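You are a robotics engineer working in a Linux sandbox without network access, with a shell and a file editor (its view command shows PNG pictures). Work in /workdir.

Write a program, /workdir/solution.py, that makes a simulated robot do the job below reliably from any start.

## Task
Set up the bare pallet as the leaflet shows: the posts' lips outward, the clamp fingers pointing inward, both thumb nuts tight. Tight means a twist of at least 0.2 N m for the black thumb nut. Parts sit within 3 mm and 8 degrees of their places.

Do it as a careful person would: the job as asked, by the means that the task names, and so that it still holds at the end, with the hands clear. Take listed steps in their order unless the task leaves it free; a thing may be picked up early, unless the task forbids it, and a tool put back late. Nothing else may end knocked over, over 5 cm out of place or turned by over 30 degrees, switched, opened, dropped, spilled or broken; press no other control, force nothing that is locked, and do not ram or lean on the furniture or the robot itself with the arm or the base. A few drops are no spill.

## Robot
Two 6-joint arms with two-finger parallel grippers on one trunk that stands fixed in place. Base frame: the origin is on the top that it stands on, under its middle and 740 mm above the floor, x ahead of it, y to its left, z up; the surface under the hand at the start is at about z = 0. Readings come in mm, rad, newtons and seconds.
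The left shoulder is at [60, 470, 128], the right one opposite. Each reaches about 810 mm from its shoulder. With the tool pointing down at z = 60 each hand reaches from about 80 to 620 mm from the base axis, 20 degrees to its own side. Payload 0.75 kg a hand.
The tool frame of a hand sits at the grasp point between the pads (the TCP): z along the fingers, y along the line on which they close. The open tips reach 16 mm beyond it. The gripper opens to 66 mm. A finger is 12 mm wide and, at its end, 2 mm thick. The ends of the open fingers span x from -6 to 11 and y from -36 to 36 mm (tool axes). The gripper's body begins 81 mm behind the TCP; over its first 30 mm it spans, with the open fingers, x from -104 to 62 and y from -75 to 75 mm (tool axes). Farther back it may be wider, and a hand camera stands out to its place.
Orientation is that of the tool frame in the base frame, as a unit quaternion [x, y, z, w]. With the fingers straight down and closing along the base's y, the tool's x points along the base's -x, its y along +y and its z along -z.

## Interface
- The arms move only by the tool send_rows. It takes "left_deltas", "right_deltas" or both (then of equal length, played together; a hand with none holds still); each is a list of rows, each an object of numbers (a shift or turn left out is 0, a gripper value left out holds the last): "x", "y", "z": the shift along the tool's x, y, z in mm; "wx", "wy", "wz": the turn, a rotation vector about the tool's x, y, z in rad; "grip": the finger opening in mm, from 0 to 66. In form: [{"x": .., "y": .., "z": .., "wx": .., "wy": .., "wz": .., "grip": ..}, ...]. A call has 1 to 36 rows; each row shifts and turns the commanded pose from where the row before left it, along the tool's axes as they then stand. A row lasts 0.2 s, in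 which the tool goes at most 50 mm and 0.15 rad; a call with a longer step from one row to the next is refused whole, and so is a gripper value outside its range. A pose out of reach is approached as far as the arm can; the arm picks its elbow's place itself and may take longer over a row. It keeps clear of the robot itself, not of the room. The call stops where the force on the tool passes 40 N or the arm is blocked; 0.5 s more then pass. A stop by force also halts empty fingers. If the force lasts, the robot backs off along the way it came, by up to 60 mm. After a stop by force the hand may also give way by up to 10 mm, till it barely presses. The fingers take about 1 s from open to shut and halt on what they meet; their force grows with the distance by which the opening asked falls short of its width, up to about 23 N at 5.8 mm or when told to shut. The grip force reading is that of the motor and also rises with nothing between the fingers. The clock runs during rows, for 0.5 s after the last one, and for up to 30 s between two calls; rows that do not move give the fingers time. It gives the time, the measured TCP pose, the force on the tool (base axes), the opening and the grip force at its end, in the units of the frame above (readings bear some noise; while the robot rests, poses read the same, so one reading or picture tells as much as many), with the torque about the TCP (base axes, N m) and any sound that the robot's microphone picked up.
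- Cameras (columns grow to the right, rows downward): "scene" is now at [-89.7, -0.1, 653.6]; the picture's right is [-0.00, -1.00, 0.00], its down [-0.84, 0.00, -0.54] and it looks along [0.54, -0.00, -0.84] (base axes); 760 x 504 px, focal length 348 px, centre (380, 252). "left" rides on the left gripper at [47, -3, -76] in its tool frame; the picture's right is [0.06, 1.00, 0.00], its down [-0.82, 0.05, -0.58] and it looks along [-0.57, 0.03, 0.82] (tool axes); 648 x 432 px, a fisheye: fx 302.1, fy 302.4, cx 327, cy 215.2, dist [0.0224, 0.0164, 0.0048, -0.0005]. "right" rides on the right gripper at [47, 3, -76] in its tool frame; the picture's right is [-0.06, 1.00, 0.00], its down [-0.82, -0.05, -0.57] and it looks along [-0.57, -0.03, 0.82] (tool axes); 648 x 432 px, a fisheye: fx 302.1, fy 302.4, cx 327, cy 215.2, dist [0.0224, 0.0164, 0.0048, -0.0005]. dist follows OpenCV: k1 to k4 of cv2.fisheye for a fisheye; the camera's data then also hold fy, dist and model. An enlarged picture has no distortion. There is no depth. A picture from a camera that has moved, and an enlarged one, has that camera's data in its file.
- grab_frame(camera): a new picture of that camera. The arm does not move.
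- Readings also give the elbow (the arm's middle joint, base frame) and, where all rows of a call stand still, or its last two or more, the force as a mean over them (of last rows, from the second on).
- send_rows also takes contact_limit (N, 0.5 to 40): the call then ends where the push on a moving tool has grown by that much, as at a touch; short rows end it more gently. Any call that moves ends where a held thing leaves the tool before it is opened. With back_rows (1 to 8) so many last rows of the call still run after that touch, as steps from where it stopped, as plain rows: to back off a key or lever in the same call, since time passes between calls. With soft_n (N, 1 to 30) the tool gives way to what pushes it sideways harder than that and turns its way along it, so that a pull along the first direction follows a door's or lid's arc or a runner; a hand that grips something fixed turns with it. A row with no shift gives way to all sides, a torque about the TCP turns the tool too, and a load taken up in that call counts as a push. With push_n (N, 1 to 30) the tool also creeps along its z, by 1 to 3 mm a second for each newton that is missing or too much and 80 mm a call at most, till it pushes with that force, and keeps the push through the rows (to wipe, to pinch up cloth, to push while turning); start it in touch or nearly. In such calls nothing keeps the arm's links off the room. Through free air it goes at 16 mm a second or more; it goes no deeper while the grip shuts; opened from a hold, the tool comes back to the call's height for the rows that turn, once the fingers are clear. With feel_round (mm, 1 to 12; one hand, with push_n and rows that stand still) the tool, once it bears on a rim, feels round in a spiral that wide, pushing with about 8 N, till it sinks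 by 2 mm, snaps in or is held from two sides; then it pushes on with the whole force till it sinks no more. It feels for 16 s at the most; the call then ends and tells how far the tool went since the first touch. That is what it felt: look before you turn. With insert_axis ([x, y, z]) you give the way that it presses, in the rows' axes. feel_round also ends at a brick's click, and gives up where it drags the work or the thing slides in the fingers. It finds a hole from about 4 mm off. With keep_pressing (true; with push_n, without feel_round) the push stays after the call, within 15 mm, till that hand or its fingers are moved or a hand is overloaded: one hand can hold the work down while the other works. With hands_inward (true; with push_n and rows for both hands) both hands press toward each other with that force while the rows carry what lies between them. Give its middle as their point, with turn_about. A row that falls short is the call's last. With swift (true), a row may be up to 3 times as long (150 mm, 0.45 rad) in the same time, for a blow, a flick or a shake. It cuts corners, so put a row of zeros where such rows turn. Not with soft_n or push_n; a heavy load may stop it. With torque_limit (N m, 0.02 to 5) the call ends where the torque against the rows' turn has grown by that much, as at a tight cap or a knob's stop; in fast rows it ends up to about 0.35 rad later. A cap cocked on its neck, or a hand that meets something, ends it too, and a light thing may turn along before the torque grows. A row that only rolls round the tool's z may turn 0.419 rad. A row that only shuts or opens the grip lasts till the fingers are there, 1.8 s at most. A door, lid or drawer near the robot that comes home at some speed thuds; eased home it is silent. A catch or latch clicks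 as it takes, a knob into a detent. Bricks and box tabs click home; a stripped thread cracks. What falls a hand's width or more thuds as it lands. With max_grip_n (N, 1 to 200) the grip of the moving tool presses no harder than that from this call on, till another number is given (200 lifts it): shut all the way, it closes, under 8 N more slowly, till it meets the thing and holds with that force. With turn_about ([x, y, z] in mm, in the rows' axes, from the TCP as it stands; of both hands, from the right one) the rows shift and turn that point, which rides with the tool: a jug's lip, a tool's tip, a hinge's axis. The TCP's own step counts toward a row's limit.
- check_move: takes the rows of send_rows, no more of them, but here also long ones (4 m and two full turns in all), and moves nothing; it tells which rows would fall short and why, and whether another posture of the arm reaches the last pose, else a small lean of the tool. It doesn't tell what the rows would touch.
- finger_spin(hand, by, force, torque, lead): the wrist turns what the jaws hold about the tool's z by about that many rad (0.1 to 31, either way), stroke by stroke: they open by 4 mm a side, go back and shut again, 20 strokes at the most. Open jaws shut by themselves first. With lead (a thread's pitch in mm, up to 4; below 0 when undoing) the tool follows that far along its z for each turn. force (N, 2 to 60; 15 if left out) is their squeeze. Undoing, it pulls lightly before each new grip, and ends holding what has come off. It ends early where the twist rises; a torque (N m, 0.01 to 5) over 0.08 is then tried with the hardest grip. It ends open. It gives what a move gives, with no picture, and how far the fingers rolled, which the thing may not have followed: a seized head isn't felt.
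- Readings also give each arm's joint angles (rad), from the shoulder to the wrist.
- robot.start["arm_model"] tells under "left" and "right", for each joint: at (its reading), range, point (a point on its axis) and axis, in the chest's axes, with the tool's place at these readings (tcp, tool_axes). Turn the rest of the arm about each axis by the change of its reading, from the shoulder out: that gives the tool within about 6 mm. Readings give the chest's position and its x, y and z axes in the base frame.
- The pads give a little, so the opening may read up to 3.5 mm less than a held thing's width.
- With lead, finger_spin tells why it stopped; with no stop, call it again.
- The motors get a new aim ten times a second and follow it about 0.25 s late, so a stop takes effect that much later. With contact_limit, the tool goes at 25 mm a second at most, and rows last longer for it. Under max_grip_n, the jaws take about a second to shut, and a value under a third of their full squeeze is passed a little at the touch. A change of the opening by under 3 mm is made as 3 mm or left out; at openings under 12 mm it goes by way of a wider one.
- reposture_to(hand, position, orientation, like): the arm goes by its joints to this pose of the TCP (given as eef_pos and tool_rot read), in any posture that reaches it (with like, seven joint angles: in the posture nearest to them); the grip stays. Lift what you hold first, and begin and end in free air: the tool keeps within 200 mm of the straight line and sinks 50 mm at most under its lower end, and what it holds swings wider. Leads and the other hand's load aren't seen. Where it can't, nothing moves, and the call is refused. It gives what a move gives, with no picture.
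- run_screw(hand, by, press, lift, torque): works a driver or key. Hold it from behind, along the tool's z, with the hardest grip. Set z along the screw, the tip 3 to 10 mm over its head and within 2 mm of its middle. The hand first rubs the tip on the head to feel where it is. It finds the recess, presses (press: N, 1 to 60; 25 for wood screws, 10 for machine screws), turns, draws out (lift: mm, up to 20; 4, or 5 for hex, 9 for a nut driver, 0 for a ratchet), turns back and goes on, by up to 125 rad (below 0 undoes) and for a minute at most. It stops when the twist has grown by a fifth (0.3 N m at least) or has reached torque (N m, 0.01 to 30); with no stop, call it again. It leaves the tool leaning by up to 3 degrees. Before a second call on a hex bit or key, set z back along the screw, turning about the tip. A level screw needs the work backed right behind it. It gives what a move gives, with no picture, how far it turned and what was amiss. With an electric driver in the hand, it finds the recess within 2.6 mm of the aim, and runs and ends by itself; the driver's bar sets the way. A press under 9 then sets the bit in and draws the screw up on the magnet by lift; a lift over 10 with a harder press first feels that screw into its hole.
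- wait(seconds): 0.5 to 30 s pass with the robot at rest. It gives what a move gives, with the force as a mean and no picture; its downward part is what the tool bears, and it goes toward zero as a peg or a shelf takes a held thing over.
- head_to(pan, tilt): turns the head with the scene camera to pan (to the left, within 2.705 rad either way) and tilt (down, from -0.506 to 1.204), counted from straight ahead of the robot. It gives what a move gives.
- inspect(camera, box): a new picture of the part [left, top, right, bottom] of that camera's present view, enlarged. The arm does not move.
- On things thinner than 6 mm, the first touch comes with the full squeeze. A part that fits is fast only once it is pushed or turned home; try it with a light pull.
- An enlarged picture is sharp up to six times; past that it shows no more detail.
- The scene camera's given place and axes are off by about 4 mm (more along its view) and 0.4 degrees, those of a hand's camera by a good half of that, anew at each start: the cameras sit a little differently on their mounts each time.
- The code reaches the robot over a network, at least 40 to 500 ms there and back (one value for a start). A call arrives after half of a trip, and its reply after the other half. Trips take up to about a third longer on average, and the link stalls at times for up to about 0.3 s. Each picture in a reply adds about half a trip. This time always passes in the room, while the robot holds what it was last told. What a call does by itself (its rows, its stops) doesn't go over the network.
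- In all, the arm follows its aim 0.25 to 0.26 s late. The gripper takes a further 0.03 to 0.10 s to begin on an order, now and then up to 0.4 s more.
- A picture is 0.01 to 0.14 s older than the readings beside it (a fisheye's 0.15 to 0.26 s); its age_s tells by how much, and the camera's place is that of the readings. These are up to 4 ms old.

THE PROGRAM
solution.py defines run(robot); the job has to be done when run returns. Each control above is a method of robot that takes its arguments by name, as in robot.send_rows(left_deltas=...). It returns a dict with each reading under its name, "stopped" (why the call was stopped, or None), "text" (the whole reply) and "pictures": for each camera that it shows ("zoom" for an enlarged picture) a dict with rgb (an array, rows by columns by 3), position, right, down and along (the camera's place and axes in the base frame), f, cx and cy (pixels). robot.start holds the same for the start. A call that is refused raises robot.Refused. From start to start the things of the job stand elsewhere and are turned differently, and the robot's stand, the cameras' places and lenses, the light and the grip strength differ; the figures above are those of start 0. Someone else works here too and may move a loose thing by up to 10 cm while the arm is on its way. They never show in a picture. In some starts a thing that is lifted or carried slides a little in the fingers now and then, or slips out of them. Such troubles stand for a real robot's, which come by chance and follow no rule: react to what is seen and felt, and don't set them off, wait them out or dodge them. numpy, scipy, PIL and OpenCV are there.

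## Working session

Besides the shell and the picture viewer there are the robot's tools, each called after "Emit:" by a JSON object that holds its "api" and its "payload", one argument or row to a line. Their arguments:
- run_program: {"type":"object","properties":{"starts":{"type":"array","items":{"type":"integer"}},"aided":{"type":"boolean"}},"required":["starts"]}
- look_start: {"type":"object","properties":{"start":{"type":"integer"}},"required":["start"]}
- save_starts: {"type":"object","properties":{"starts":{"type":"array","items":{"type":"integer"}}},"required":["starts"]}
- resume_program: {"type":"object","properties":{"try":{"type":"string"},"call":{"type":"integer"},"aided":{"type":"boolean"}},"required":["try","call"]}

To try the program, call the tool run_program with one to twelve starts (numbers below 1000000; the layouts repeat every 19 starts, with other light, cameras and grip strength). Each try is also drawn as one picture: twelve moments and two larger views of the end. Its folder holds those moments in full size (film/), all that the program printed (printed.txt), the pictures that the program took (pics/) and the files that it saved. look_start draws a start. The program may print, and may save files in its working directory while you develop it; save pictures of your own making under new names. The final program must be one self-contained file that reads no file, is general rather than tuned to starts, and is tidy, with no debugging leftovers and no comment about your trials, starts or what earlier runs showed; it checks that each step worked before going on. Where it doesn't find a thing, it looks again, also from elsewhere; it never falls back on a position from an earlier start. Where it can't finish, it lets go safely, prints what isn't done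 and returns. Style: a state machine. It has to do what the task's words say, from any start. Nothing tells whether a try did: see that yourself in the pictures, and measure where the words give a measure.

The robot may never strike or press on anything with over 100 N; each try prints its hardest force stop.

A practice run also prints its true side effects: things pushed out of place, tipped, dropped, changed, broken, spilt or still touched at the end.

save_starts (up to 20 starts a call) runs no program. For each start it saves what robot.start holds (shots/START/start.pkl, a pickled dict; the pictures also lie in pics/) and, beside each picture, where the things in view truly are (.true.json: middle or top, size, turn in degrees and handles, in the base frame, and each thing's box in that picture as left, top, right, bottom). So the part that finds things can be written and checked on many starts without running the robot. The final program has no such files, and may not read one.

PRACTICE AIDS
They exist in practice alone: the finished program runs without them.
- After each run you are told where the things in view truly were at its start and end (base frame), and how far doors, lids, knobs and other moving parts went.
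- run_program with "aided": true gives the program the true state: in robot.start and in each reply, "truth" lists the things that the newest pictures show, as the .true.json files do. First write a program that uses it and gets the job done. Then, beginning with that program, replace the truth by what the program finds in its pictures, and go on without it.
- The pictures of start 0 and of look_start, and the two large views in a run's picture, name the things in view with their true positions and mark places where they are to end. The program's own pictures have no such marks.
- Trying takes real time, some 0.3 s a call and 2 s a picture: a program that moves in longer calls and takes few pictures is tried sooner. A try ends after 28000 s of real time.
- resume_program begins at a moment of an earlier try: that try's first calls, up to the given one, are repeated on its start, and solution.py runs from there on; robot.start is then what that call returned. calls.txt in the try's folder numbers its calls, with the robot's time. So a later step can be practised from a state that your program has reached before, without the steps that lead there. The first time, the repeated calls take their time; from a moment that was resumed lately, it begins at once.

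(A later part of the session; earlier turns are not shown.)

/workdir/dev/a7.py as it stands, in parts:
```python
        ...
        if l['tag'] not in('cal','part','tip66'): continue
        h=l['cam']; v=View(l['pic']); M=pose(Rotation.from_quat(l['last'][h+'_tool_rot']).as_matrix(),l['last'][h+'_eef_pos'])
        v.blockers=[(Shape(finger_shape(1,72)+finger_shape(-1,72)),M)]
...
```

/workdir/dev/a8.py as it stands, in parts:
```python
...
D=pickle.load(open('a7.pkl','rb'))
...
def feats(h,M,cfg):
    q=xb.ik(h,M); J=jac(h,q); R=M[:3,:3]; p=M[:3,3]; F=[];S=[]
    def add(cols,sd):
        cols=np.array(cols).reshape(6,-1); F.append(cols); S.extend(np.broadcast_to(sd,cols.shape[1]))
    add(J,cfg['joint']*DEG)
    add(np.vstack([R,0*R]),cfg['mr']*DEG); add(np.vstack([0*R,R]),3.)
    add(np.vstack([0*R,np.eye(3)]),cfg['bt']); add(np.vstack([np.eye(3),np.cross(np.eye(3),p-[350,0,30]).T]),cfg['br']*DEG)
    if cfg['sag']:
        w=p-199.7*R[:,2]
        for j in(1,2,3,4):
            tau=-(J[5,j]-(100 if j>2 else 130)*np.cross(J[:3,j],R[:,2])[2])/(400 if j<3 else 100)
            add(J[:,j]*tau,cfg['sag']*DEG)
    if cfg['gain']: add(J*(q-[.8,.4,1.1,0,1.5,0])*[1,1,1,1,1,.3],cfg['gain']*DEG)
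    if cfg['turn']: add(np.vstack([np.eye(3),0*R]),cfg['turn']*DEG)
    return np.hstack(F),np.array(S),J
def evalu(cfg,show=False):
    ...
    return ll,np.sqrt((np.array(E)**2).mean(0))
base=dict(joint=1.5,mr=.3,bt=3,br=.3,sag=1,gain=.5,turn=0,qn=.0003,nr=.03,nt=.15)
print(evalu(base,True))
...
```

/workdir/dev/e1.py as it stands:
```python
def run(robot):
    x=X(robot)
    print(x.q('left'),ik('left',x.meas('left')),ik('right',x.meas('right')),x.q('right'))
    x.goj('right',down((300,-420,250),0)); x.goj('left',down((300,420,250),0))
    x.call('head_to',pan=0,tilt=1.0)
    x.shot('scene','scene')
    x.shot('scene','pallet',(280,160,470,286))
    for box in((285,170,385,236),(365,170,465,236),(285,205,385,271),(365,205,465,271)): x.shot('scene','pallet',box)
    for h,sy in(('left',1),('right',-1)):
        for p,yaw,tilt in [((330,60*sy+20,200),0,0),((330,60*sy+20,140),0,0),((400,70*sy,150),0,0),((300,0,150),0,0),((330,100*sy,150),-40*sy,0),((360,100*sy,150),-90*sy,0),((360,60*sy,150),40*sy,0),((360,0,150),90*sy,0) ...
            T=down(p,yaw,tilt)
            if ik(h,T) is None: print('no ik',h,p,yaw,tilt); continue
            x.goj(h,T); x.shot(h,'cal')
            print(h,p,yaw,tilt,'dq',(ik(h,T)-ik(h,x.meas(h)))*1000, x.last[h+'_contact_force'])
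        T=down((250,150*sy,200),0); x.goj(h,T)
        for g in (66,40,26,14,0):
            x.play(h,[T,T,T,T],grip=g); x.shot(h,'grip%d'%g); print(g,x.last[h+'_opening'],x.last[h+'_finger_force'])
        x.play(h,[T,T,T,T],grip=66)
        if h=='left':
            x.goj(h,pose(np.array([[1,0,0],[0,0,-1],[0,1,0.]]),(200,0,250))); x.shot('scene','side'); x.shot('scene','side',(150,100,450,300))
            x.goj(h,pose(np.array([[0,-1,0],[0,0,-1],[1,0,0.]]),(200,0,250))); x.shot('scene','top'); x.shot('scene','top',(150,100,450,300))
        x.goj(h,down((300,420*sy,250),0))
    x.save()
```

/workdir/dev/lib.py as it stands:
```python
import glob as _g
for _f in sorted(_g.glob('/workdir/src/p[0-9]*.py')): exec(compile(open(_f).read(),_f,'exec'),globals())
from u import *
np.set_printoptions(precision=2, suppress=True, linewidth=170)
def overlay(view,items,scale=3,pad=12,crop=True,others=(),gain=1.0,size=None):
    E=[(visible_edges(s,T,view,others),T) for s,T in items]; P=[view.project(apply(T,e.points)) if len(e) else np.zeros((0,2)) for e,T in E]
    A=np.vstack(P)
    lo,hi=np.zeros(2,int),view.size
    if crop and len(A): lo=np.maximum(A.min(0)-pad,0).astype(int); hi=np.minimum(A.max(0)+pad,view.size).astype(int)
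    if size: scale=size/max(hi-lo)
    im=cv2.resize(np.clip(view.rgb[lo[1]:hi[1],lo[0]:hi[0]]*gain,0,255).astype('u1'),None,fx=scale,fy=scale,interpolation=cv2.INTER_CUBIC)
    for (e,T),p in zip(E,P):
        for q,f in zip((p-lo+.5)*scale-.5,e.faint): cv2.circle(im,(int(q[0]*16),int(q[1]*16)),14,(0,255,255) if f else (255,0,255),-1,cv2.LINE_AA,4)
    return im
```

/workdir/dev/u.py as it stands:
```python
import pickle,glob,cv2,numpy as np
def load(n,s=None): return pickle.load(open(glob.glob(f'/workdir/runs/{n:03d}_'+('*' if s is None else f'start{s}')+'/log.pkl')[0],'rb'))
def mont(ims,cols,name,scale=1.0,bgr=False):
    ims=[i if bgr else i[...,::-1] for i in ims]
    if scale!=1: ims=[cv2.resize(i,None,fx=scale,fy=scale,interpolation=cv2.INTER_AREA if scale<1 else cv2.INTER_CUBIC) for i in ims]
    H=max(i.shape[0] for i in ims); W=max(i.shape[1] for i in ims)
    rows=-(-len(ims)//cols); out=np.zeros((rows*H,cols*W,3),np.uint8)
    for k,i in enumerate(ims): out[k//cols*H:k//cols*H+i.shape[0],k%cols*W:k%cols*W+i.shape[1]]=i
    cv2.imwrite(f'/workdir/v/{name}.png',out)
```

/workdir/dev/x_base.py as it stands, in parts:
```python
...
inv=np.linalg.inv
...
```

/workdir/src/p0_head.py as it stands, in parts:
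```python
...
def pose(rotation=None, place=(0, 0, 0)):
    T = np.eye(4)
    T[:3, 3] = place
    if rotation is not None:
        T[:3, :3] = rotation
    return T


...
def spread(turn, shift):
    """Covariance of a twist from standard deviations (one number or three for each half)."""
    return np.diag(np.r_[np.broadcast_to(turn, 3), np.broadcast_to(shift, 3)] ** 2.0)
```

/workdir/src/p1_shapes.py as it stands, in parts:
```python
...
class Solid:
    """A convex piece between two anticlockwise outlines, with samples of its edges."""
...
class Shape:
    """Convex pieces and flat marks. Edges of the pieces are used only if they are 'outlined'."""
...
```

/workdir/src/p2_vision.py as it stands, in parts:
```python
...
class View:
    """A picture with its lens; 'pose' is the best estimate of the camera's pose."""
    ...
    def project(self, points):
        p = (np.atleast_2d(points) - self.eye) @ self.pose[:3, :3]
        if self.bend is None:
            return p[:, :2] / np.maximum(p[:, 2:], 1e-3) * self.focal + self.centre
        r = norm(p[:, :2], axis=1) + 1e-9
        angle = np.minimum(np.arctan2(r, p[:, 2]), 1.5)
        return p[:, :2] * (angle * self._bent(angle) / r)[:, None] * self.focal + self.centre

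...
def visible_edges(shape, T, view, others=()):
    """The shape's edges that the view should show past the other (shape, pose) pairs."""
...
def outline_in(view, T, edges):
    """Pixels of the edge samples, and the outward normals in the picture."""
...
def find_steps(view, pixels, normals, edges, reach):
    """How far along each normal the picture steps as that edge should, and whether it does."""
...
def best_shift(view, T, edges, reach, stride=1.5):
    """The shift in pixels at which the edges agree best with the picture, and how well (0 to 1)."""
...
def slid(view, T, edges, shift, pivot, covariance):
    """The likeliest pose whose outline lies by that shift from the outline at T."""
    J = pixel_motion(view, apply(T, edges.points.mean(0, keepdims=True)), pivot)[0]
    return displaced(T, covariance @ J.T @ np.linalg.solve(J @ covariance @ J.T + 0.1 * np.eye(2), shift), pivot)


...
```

```bash
cd /workdir/dev; python3 - <<'EOF'
src=open('a8.py').read().split("base=dict")[0].replace("add(J,cfg['joint']*DEG)","add(J,np.array([.7,.5,.7,2,2,2])*DEG)")
exec(src)
for k,S in D.items():
    for r in S:
        if r[4]<.9: print(k,r[1][:3,3],r[4],r[5],r[2][:3]/DEG,r[2][3:])
    D[k]=[r for r in S if r[4]>.9]
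base=dict(joint=1.5,mr=.2,bt=3,br=.15,sag=.3,gain=.2,turn=0,qn=.0004,nr=.03,nt=.15)
print(evalu(base))
for k,vs in dict(bt=(1.5,),br=(.05,.4),sag=(0,.15,.7),gain=(0,.1,.4),turn=(.15,.5,),qn=(.0002,.0006),nr=(.015,.06,),nt=(.07,.3,)).items():
    for v in vs: print(k,v,evalu({**base,k:v}))
EOF
```

```text
(0, 'left') [201.6 118.9 147.3] 0.8538461538461538 222 [ 0.67  0.9  -1.01] [-2.39  3.5  -0.8 ]
(0, 'left') [181.7  78.6 130.5] 0.8936170212765957 252 [ 1.04  0.77 -0.98] [ 2.17  6.95 -0.37]
(0, 'left') [162.3 187.7 129.8] 0.8108108108108109 180 [ 0.94  0.7  -0.98] [ 2.41  5.93 -1.66]
(0, 'right') [192.7 -65.1 130.8] 0.8745387453874539 237 [-2.27  0.06  0.05] [ 7.09 -3.62 -0.21]
(6, 'left') [256.  323.3 127.8] 0.7818181818181819 129 [ 1.16 -2.5  -2.87] [ 4.35 -2.4  -0.64]
(10, 'right') [198.8 -61.5 130.2] 0.8680555555555556 250 [0.82 0.08 2.67] [-0.07  3.68  2.75]
(13, 'left') [297.4 353.  129.9] 0.8928571428571429 75 [ 0.25 -0.27  2.78] [3.13 0.12 0.55]
(13, 'left') [151.5 178.6 131.2] 0.8454935622317596 197 [ 0.27 -0.24  2.64] [ 3.66 -2.38 -0.86]
(13, 'right') [ 201.6 -119.8  146.7] 0.875 196 [-2.04 -3.93  2.84] [6.45 2.86 0.58]
(np.float64(527.0665687374681), array([0.14, 0.11, 0.11, 0.47, 0.46, 0.41]))
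bt 1.5 (np.float64(496.3637117008848), array([0.13, 0.1 , 0.12, 0.46, 0.47, 0.42]))
br 0.05 (np.float64(433.96668188536773), array([0.11, 0.11, 0.12, 0.54, 0.52, 0.43]))
br 0.4 (np.float64(539.7991098939731), array([0.17, 0.13, 0.11, 0.46, 0.41, 0.41]))
sag 0 (np.float64(524.7895718356382), array([0.14, 0.11, 0.11, 0.45, 0.44, 0.41]))
sag 0.15 (np.float64(526.583955467343), array([0.14, 0.11, 0.11, 0.46, 0.45, 0.41]))
sag 0.7 (np.float64(521.4197371634967), array([0.14, 0.11, 0.11, 0.49, 0.47, 0.41]))
gain 0 (np.float64(403.7532516254241), array([0.15, 0.11, 0.08, 0.51, 0.63, 0.47]))
gain 0.1 (np.float64(509.11827919892073), array([0.14, 0.1 , 0.1 , 0.44, 0.45, 0.41]))
gain 0.4 (np.float64(520.8574146403548), array([0.14, 0.11, 0.12, 0.5 , 0.48, 0.42]))
turn 0.15 (np.float64(574.4007056710105), array([0.15, 0.14, 0.1 , 0.48, 0.49, 0.35]))
turn 0.5 (np.float64(585.3180375604132), array([0.16, 0.16, 0.09, 0.48, 0.53, 0.37]))
qn 0.0002 (np.float64(231.85282431738915), array([0.15, 0.12, 0.1 , 0.48, 0.4 , 0.44]))
qn 0.0006 (np.float64(754.3486716004289), array([0.12, 0.1 , 0.12, 0.47, 0.51, 0.4 ]))
nr 0.015 (np.float64(413.4141347626073), array([0.14, 0.11, 0.11, 0.49, 0.46, 0.43]))
nr 0.06 (np.float64(777.7549030475076), array([0.12, 0.1 , 0.12, 0.43, 0.46, 0.38]))
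nt 0.07 (np.float64(416.75093634730297), array([0.15, 0.11, 0.11, 0.48, 0.44, 0.41]))
nt 0.3 (np.float64(763.363569719073), array([0.12, 0.1 , 0.12, 0.45, 0.52, 0.43]))
```

```bash
cd /workdir/dev; python3 - <<'EOF'
src=open('a8.py').read().split("base=dict")[0].replace("add(J,cfg['joint']*DEG)","add(J,np.array([.7,.5,.7,2,2,2])*DEG)")
exec(src)
for r in D[(13,'right')]: print(r[1][:3,3],round(r[4],2),r[5],r[2][:3]/DEG,r[2][3:])
del D[(13,'right')]
base=dict(joint=1.5,mr=.2,bt=3,br=.15,sag=.3,gain=.2,turn=0,qn=.0004,nr=.03,nt=.15)
print(evalu(base))
for k,vs in dict(bt=(1.5,),br=(.05,.4),sag=(0,.15,.7),gain=(0,.1,.4),turn=(.15,.5,),qn=(.0002,.0006),nr=(.015,.06,),nt=(.07,.3,)).items():
    for v in vs: print(k,v,evalu({**base,k:v}))
EOF
```

```text
[ 346.1 -382.7  198.4] 0.99 377 [-4.51 -1.27  2.6 ] [ 0.9  -0.24  0.76]
[ 298.4 -101.2  171. ] 0.93 286 [-2.97 -3.82  2.51] [3.99 2.86 0.02]
[359.7 -39.5 171.8] 0.99 333 [-3.16 -3.45  1.54] [0.43 3.17 0.09]
[381.1 -98.1 161.3] 0.98 267 [-3.35 -3.32  2.15] [1.72 0.83 0.62]
[341.7  59.8 175.2] 0.99 177 [-3.02 -4.11  2.19] [-3.5   3.58 -5.57]
[340.7 -39.4 172.5] 0.95 203 [-3.11 -3.55  1.69] [ 3.39  2.03 -0.17]
[ 201.6 -119.8  146.7] 0.88 196 [-2.04 -3.93  2.84] [6.45 2.86 0.58]
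[ 200.5 -297.8  149.6] 1.0 399 [-3.25 -3.31  3.1 ] [6.57 0.87 1.52]
[ 446.3 -299.6  169.6] 1.0 113 [-3.4  -2.03  2.66] [2.5  2.34 3.86]
[ 331.8 -379.9  198.2] 0.99 73 [-4.65 -1.4   2.36] [ 1.63 -0.34  1.18]
[ 378.8 -435.3  128.1] 1.0 10 [-0.11  4.15  4.28] [-2.98  0.41 -0.51]
[ 210.5 -231.1  129. ] 0.98 380 [-2.79 -3.5   3.52] [5.37 1.73 1.08]
(np.float64(1453.172929577385), array([0.06, 0.08, 0.09, 0.35, 0.31, 0.35]))
bt 1.5 (np.float64(1440.4068998572332), array([0.06, 0.08, 0.09, 0.36, 0.32, 0.34]))
br 0.05 (np.float64(1438.2128477987903), array([0.06, 0.09, 0.09, 0.36, 0.33, 0.37]))
br 0.4 (np.float64(1446.0850480870924), array([0.06, 0.08, 0.09, 0.35, 0.31, 0.35]))
sag 0 (np.float64(1457.8398117258007), array([0.06, 0.08, 0.09, 0.35, 0.32, 0.35]))
sag 0.15 (np.float64(1457.1400440587524), array([0.06, 0.08, 0.09, 0.35, 0.31, 0.35]))
sag 0.7 (np.float64(1439.8815369485171), array([0.06, 0.08, 0.09, 0.35, 0.32, 0.35]))
gain 0 (np.float64(1456.7030661831252), array([0.05, 0.08, 0.08, 0.34, 0.41, 0.32]))
gain 0.1 (np.float64(1463.699343097032), array([0.05, 0.08, 0.09, 0.34, 0.33, 0.34]))
gain 0.4 (np.float64(1433.7157775287683), array([0.06, 0.08, 0.09, 0.36, 0.31, 0.36]))
turn 0.15 (np.float64(1454.9682547249465), array([0.06, 0.08, 0.09, 0.36, 0.3 , 0.34]))
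turn 0.5 (np.float64(1442.7979602004375), array([0.06, 0.08, 0.09, 0.36, 0.29, 0.34]))
qn 0.0002 (np.float64(1449.6401193384702), array([0.06, 0.08, 0.09, 0.35, 0.32, 0.34]))
qn 0.0006 (np.float64(1437.287724193623), array([0.06, 0.08, 0.09, 0.34, 0.31, 0.35]))
nr 0.015 (np.float64(1448.0801420681769), array([0.06, 0.08, 0.09, 0.36, 0.32, 0.36]))
nr 0.06 (np.float64(1446.6929417545746), array([0.06, 0.08, 0.09, 0.33, 0.31, 0.33]))
nt 0.07 (np.float64(1452.8488602576701), array([0.06, 0.08, 0.09, 0.36, 0.31, 0.35]))
nt 0.3 (np.float64(1436.1582688358335), array([0.05, 0.08, 0.09, 0.34, 0.32, 0.37]))
```

```bash
cd /workdir/dev; cat > a9.py <<'EOF'
from lib import *
from scipy.optimize import least_squares
def tips(g,p):
    S=[]
    for side in(-1,1):
        def pt(x,y,z): return [x,side*(g/2+y),z]
        lo=np.array([pt(p[0],p[1],-10),pt(p[2],p[1],-10),pt(p[2],p[3],-10),pt(p[0],p[3],-10)]); hi=np.array([pt(p[4],p[7],16),pt(p[5],p[7],16),pt(p[5],p[6],16),pt(p[4],p[6],16)])
        if side<0: lo,hi=lo[::-1],hi[::-1]
        S.append(Solid(lo,hi,'black',1.5))
    return Shape(S)
def prep(pic,last,h):
    v=View(pic); M=pose(Rotation.from_quat(last[h+'_tool_rot']).as_matrix(),last[h+'_eef_pos']); v.pose=inv(M)@v.read; return v
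p0=[-6.3,1.8,14.8,11.7,-1.1,9.2,2,0]
def edges(sh,T,v):
    e=visible_edges(sh,T,v); return e[e.signed&(e.points[:,2]>-9)]
ims=[]
for s in(0,6,10,13):
  for h in('left','right'):
    L=[l for l in load(6,s) if l['cam']==h and l['tag'][:3]=='tip' and l['tag'][-1]=='z']
    V=[(prep(l['pic'],l['last'],h),l['last'][h+'_opening']) for l in L]
    T=np.eye(4); v,g=V[0]; sh=tips(g,p0); cov=spread(.01*DEG,3)
    e=edges(sh,T,v); sft,sc=best_shift(v,T,e,50,2); T=slid(v,T,e,sft,np.zeros(3),cov)
    p=np.array(p0,float)
    for r in(16,10,6,3,2):
        obs=[]
        for v,g in V:
            sh=tips(g,p); e=edges(sh,T,v); px,n=outline_in(v,T,e); o,st=find_steps(v,px,n,e,r*(2 if g<30 else 1)); ok=st>3
            e=e[ok]; z=e.points[:,2]; side=np.sign(e.points[:,1]); w=(16-z)/26
            xa=p[4]+(p[0]-p[4])*w; xb=p[5]+(p[2]-p[5])*w; ya=p[7]+(p[1]-p[7])*w; yb=p[6]+(p[3]-p[6])*w
            obs.append((v,g,(e.points[:,0]-xa)/(xb-xa),(abs(e.points[:,1])-g/2-ya)/(yb-ya),z,side,(px+o[:,None]*n)[ok],n[ok]))
        def f(x):
            q=p0+x[3:]; R=[]
            for v,g,a,b,z,side,m,n in obs:
                w=(16-z)/26; xa=q[4]+(q[0]-q[4])*w; xb=q[5]+(q[2]-q[5])*w; ya=q[7]+(q[1]-q[7])*w; yb=q[6]+(q[3]-q[6])*w
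                R.append(((v.project(np.c_[xa+a*(xb-xa),side*(g/2+ya+b*(yb-ya)),z]+x[:3])-m)*n).sum(1))
            return np.concatenate(R+[x[3:]*[.2,.2,.2,.2,.2,50,.2,.2]])
        res=least_squares(f,np.r_[T[:3,3],p-p0],loss='cauchy',f_scale=r/4); T=pose(None,res.x[:3]); p=p0+res.x[3:]
    print(s,h,res.x[:3],p,np.median(abs(res.fun)).round(2))
EOF
python3 a9.py
```

```text
0 left [-4.95 -0.61 -0.11] [-10.37   2.28  12.11  16.85  -1.52   9.2   -0.09  -0.12] 0.28
0 right [ 1.7   0.79 -2.09] [-11.9    2.85  15.13   9.88  -1.01   9.2    1.47  -0.16] 0.22
6 left [ 1.84 -1.18  0.07] [-10.56   2.75  13.62  15.1   -0.94   9.2    1.9   -0.1 ] 0.39
6 right [-0.06  0.1  -0.88] [-9.91  2.55 13.86 15.15 -0.83  9.2   1.87 -0.07] 0.29
10 left [ 3.18 -0.98 -1.78] [-10.2    2.39  12.16  18.83  -0.86   9.2    1.87  -0.12] 0.35
10 right [1.37 4.08 1.71] [-9.88  2.4  14.55 12.16 -0.94  9.2   1.03 -0.14] 0.24
13 left [ 2.73 -1.98 -1.26] [-10.13   2.43  13.17  16.4   -0.79   9.2    1.36  -0.19] 0.23
13 right [-0.63 -1.11  2.28] [-10.02   2.4   13.49  15.05  -0.85   9.2    1.5   -0.12] 0.19
```

```bash
cd /workdir; ls -la . src dev runs; cat src/p0_head.py src/p1_shapes.py
```

```text
.:
total 44
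drwxr-xr-x  9 agent agent 4096 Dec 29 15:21 .
drwxr-xr-x 22 root  root  4096 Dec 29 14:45 ..
drwxr-xr-x  2 agent agent 4096 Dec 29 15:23 dev
drwxr-xr-x  2 agent agent 4096 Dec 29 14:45 pics
drwxr-xr-x 12 agent agent 4096 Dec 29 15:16 runs
drwxr-xr-x 21 agent agent 4096 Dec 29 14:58 shots
-rw-r--r--  1 agent agent 4346 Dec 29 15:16 solution.py
drwxr-xr-x  2 agent agent 4096 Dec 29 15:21 src
drwxr-xr-x  3 agent agent 4096 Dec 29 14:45 start0
drwxr-xr-x  2 agent agent 4096 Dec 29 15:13 v

dev:
total 29168
drwxr-xr-x 2 agent agent     4096 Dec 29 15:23 .
drwxr-xr-x 9 agent agent     4096 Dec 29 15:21 ..
-rw-r--r-- 1 agent agent      457 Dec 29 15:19 C0.pkl
-rw-r--r-- 1 agent agent 29704887 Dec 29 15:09 a1.pkl
-rw-r--r-- 1 agent agent     4241 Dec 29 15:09 a1.py
-rw-r--r-- 1 agent agent     1134 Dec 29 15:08 a2.py
-rw-r--r-- 1 agent agent     1465 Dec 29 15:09 a3.py
-rw-r--r-- 1 agent agent      777 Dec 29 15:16 a4.py
-rw-r--r-- 1 agent agent     1969 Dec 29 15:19 a5.py
-rw-r--r-- 1 agent agent     1676 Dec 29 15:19 a6.py
-rw-r--r-- 1 agent agent    77791 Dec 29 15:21 a7.pkl
-rw-r--r-- 1 agent agent     1050 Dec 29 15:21 a7.py
-rw-r--r-- 1 agent agent     2186 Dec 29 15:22 a8.py
-rw-r--r-- 1 agent agent     2162 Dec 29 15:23 a9.py
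-rw-r--r-- 1 agent agent     1657 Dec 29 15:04 e1.py
-rw-r--r-- 1 agent agent     1914 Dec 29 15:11 e2.py
-rw-r--r-- 1 agent agent      679 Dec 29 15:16 e3.py
-rw-r--r-- 1 agent agent      960 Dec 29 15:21 lib.py
-rw-r--r-- 1 agent agent      682 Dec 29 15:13 u.py
-rw-r--r-- 1 agent agent     3667 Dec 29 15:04 x_base.py
-rw-r--r-- 1 agent agent     1072 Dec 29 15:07 xv.py

runs:
total 48
drwxr-xr-x 12 agent agent 4096 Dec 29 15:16 .
drwxr-xr-x  9 agent agent 4096 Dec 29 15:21 ..
drwxr-xr-x  3 agent agent 4096 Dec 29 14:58 002_start1
drwxr-xr-x  4 agent agent 4096 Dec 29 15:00 003_start3
drwxr-xr-x  4 agent agent 4096 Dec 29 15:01 004_start0
drwxr-xr-x  4 agent agent 4096 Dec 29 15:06 005_start0
drwxr-xr-x  4 agent agent 4096 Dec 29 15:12 006_start0
drwxr-xr-x  4 agent agent 4096 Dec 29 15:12 006_start10
drwxr-xr-x  4 agent agent 4096 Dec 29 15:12 006_start13
drwxr-xr-x  4 agent agent 4096 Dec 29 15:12 006_start6
drwxr-xr-x  4 agent agent 4096 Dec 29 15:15 007_start1
drwxr-xr-x  4 agent agent 4096 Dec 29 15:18 008_start1

src:
total 36
drwxr-xr-x 2 agent agent  4096 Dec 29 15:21 .
drwxr-xr-x 9 agent agent  4096 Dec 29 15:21 ..
-rw-r--r-- 1 agent agent  2418 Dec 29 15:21 p0_head.py
-rw-r--r-- 1 agent agent  9691 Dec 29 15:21 p1_shapes.py
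-rw-r--r-- 1 agent agent 10101 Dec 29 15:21 p2_vision.py
"""Sets up the fixture pallet as its leaflet shows.

The pallet is the reference for everything: the head camera and both arms are calibrated
against its outline and holes, and parts are located by fitting their shapes to edges in the
pictures. A state machine (class Job) takes each part through find, plan, pick, fit and check.
Lengths are in mm and angles in rad; poses are 4 x 4 matrices in the base frame.
"""
import math
from dataclasses import dataclass, field
from enum import Enum, auto

import cv2
import numpy as np
from scipy.spatial.transform import Rotation

DEG = math.pi / 180
UP = np.array([0.0, 0.0, 1.0])
norm = np.linalg.norm
inv = np.linalg.inv


# ------------------------------------------------------------------ poses

def rot(vector):
    return Rotation.from_rotvec(np.array(vector, float)).as_matrix()


def rotvec(matrix):
    return Rotation.from_matrix(matrix).as_rotvec()


def rot_x(a):
    c, s = math.cos(a), math.sin(a)
    return np.array([[1.0, 0, 0], [0, c, -s], [0, s, c]])


def rot_y(a):
    c, s = math.cos(a), math.sin(a)
    return np.array([[c, 0, s], [0, 1.0, 0], [-s, 0, c]])


def rot_z(a):
    c, s = math.cos(a), math.sin(a)
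    return np.array([[c, -s, 0], [s, c, 0], [0, 0, 1.0]])


def pose(rotation=None, place=(0, 0, 0)):
    T = np.eye(4)
    T[:3, 3] = place
    if rotation is not None:
        T[:3, :3] = rotation
    return T


def apply(T, points):
    return np.asarray(points, float) @ T[:3, :3].T + T[:3, 3]


def shifted(T, by):
    return pose(T[:3, :3], T[:3, 3] + by)


def lifted(T, height):
    return shifted(T, UP * height)


def displaced(T, twist, pivot):
    """T turned by twist[:3] about the pivot, then shifted by twist[3:]."""
    R = rot(twist[:3])
    return pose(R @ T[:3, :3], R @ (T[:3, 3] - pivot) + pivot + twist[3:])


def twist_between(A, B, pivot):
    """The twist about the pivot that takes pose A to pose B."""
    D = B @ inv(A)
    return np.r_[rotvec(D[:3, :3]), apply(D, pivot) - pivot]


def unit(v):
    return v / (norm(v, axis=-1, keepdims=True) + 1e-12)


def angle_between(a, b):
    return math.acos(np.clip(unit(a) @ unit(b), -1, 1))


def wrapped(a):
    return (a + math.pi) % (2 * math.pi) - math.pi


def spread(turn, shift):
    """Covariance of a twist from standard deviations (one number or three for each half)."""
    return np.diag(np.r_[np.broadcast_to(turn, 3), np.broadcast_to(shift, 3)] ** 2.0)


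# ------------------------------------------------------------------ shapes

GREY = np.full(3, 1 / 3)
CONTRAST = {                      # weights of R, G, B under which a material stands out
    'blue': np.array([-0.8, -0.2, 1.0]), 'green': np.array([-0.8, 1.3, -0.5]),
    'red': np.array([0.8, -0.4, -0.4]), 'brass': np.array([0.8, 0.2, -1.0]),
    'black': -GREY, 'slate': -GREY, 'white': GREY, 'metal': None}
COLOURS = ('blue', 'green', 'red', 'brass')


def along(a, b, step):
    """Evenly spaced points on a straight edge, and its direction."""
    n = max(1, round(norm(b - a) / step))
    return a + np.outer((np.arange(n) + 0.5) / n, b - a), np.tile(unit(b - a), (n, 1))


def ring(radius, z, centre=(0, 0), sides=40):
    a = np.arange(sides) * 2 * math.pi / sides
    return np.c_[centre[0] + radius * np.cos(a), centre[1] + radius * np.sin(a), np.full(sides, z)]


def oblong(x0, x1, y0, y1, z):
    return np.array([[x0, y0, z], [x1, y0, z], [x1, y1, z], [x0, y1, z]], float)


class Solid:
    """A convex piece between two anticlockwise outlines, with samples of its edges."""

    def __init__(self, low, high, material, step=2.0):
        self.material, self.corners, self.count = material, np.vstack([low, high]), len(low)
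        sides = unit(np.cross(np.roll(low, -1, 0) - low, high - low))
        self.normals = np.vstack([sides, UP, -UP])
        self.offsets = np.r_[(sides * low).sum(1), high[0, 2], -low[0, 2]]
        self.middle = self.corners.mean(0)
        self.radius = norm(self.corners - self.middle, axis=1).max()
        self.round = self.count > 8
        rows = []
        for i in range(self.count):
            j = (i + 1) % self.count
            for a, b, other, sharp in ((low[i], low[j], -UP, 1), (high[i], high[j], UP, 1),
                                       (low[i], high[i], sides[i - 1], not self.round)):
                points, tangents = along(a, b, step)
                rows.append(np.c_[points, tangents, np.tile(np.r_[sides[i], other, sharp], (len(points), 1))])
        self.samples = np.vstack(rows)

    def crossed(self, eye, points, grow=0.0):
        """Where the rays from the eye through the points enter this piece (1 at the point; else inf)."""
        rays = points - eye
        entry = np.full(len(points), np.inf)
        near = norm(np.cross(unit(rays), self.middle - eye), axis=1) < self.radius + 2 * abs(grow)
        if near.any():
            slope = rays[near] @ self.normals.T
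            slope[abs(slope) < 1e-9] = 1e-9
            at = (self.offsets + grow - self.normals @ eye) / slope
            first = np.where(slope < 0, at, 0).max(1)
            last = np.where(slope > 0, at, np.inf).min(1)
            entry[near] = np.where(first < last, first, np.inf)
        return entry

    def distance(self, points):
        """About how far the points lie outside the piece (negative inside)."""
        depth = points @ self.normals.T - self.offsets
        if self.round:
            depth = np.c_[depth[:, :-2].max(1), depth[:, -2:]]
        return norm(np.maximum(depth, 0), axis=1) + np.minimum(depth.max(1), 0)


def box(x0, x1, y0, y1, z0, z1, material, step=2.0):
    return Solid(oblong(x0, x1, y0, y1, z0), oblong(x0, x1, y0, y1, z1), material, step)


def drum(radius, z0, z1, material, top=None, centre=(0, 0)):
    return Solid(ring(radius, z0, centre), ring(top or radius, z1, centre), material)


def mark(outline, facing=1, dark_inside=True, step=2.0):
    """Samples of a flat light-to-dark edge: point, tangent, way to the dark side, face normal."""
    rows = []
    for a, b in zip(outline, np.roll(outline, -1, 0)):
        points, tangents = along(a, b, step)
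        dark = np.cross(UP, tangents) * (1 if dark_inside else -1)
        rows.append(np.c_[points, tangents, dark, np.tile(UP * facing, (len(points), 1))])
    return np.vstack(rows)


def bore(radius, z, facing=1, centre=(0, 0)):
    return mark(ring(radius, z, centre, 20), facing)


@dataclass
class Edges:
    """Edge samples in a shape's frame, as seen from one place."""
    points: np.ndarray
    tangents: np.ndarray
    outward: np.ndarray
    weights: np.ndarray           # colour weights under which the picture steps at the edge
    signed: np.ndarray            # whether it must step down going outward
    faint: np.ndarray             # whether the step may be too weak to show

    def __getitem__(self, keep):
        return Edges(*(a[keep] for a in vars(self).values()))

    def __len__(self):
        return len(self.points)


class Shape:
    """Convex pieces and flat marks. Edges of the pieces are used only if they are 'outlined'."""

    def __init__(self, solids, marks=(), outlined=True):
        self.solids, self.outlined = solids, outlined
        self.marks = np.vstack(marks) if len(marks) else np.zeros((0, 12))
        self.corners = np.vstack([s.corners for s in solids])
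        self.middle = (self.corners.min(0) + self.corners.max(0)) / 2
        self.radius = norm(self.corners - self.middle, axis=1).max()

    def distance(self, points):
        return np.min([s.distance(points) for s in self.solids], 0)

    def edges(self, eye):
        m = self.marks[((eye - self.marks[:, :3]) * self.marks[:, 9:]).sum(1) > 0]
        for solid in self.solids:
            m = m[solid.crossed(eye, m[:, :3] + 0.3 * m[:, 9:], 0.05) > 1]
        n = len(m)
        groups = [(m[:, :3], m[:, 3:6], m[:, 6:9], np.tile(GREY, (n, 1)), np.ones(n, bool), np.zeros(n, bool))]
        if self.outlined:
            groups += [self._edges_of(solid, eye) for solid in self.solids]
        return Edges(*(np.concatenate(column) for column in zip(*groups)))

    def _edges_of(self, solid, eye):
        s = solid.samples
        sight = unit(eye - s[:, :3])
        one, two = (sight * s[:, 6:9]).sum(1) > 0, (sight * s[:, 9:12]).sum(1) > 0
        keep = (one != two) | (one & (s[:, 12] > 0))
        s, contour, sight = s[keep], (one != two)[keep], sight[keep]
        points, tangents = s[:, :3], s[:, 3:6]
        across = unit(np.cross(tangents, sight))
        outward = across * np.sign((across * (s[:, 6:9] + s[:, 9:12])).sum(1) + 1e-9)[:, None]
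        own = CONTRAST[solid.material]
        signed = contour & (own is not None)
        weights = np.where(signed[:, None], GREY if own is None else own, GREY)
        seen = np.ones(len(s), bool)
        for other in self.solids:
            if other is solid:
                continue
            gap = (other.crossed(eye, points, -0.05) - 1) * norm(eye - points, axis=1)
            seen &= gap > -0.05
            backed = contour & np.isfinite(other.crossed(eye, points + 0.8 * outward))
            if other.material == solid.material or solid.material == 'metal':
                signed[backed], weights[backed] = False, GREY
            if other.material == solid.material or solid.round:
                inner = other.distance(points + 0.4 * unit(s[:, 6:9] + s[:, 9:12])) < 0.36
                seen &= ~(inner & ~contour)
            if solid.material == 'black' and other.material == 'red':
                weights[backed] = -CONTRAST['red']
        return tuple(a[seen] for a in (points, tangents, outward, weights, signed, ~signed))


def post(height, material):
    return Shape([box(-7, 7, -7, 7, -14, 0, material), box(-13, 13, -13, 13, 0, height, material),
                  box(5, 13, -13, 13, height, height + 14, material)])


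PALLET_TOP = 32.0
STUD_TOP, GUIDE_TOP = 62.0, 52.0
STUD_V, GUIDE_V = 60.0, 80.0


def pallet_shape():
    """Origin on the top between the studs, x toward the round end."""
    arc = np.linspace(-math.pi / 2, math.pi / 2, 25)
    outline = np.vstack([[[-145, 90, 0], [-145, -90, 0]], np.c_[135 + 90 * np.cos(arc), 90 * np.sin(arc), 0 * arc]])
    solids = [Solid(outline - [0, 0, PALLET_TOP], outline, 'white', 50)]
    marks = [mark(outline, dark_inside=False, step=6), mark(oblong(160.3, 200, -9.9, 9.9, 0), step=4)]
    marks += [bore(6.13, 0, centre=(u, 0)) for u in (-55, 65)]
    for side in (-1, 1):
        solids += [drum(4, 0, STUD_TOP, 'metal', centre=(0, side * STUD_V)),
                   drum(2.5, 0, GUIDE_TOP, 'metal', centre=(0, side * GUIDE_V))]
        marks += [bore(4.08, 0, centre=(u, side * 58)) for u in (-60, 60)]
        marks += [mark(oblong(u - 7.3, u + 7.3, side * 52 - 7.3, side * 52 + 7.3, 0), step=2.5) for u in (-120, 115)]
    return Shape(solids, marks, outlined=False)


def finger_shape(side, opening):
    """One gripper finger in the tool frame."""
    def section(x0, x1, inner, outer, z):
        return oblong(x0, x1, *sorted((side * (opening / 2 + inner), side * (opening / 2 + outer))), z)
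    return [Solid(section(-13, 22, 4, 24, -43), section(-1.1, 9.2, 0, 2, 16), 'black', 50),
            Solid(section(-15, 30, 6, 32, -64), section(-13, 27, 4, 30, -44), 'black', 50),
            Solid(section(-15, 16, 7, 32, -81), section(-15, 30, 6, 32, -64), 'black', 50)]


SHAPES = {
    'rest pad': Shape([drum(6, -16, 0, 'metal'), drum(14, 0, 20, 'metal'), drum(13.5, 20, 26, 'black')]),
    'locating pin': Shape([drum(4, -16, 0, 'brass'), drum(7.5, 0, 26, 'brass'), drum(4, 26, 42, 'brass'),
                           drum(4, 42, 48, 'brass', top=1.8)]),
    'tall post': post(46, 'blue'),
    'short post': post(28, 'green'),
    'spacer sleeve': Shape([drum(10, 0, 36, 'metal')], [bore(4.4, 36), bore(4.4, 0, -1)]),
    'clamp finger': Shape([box(-28, 33, -11, 11, 0, 12, 'red'), box(33, 41, -11, 11, 0, 12, 'black')],
                          [bore(r, z, f, (x, 0)) for r, x in ((4.4, 0), (3.2, -20)) for z, f in ((12, 1), (0, -1))]),
    'thumb nut': Shape([drum(14, 0, 15, 'black')], [bore(4.1, 15), bore(4.1, 0, -1)]),
}
PALLET = pallet_shape()
```

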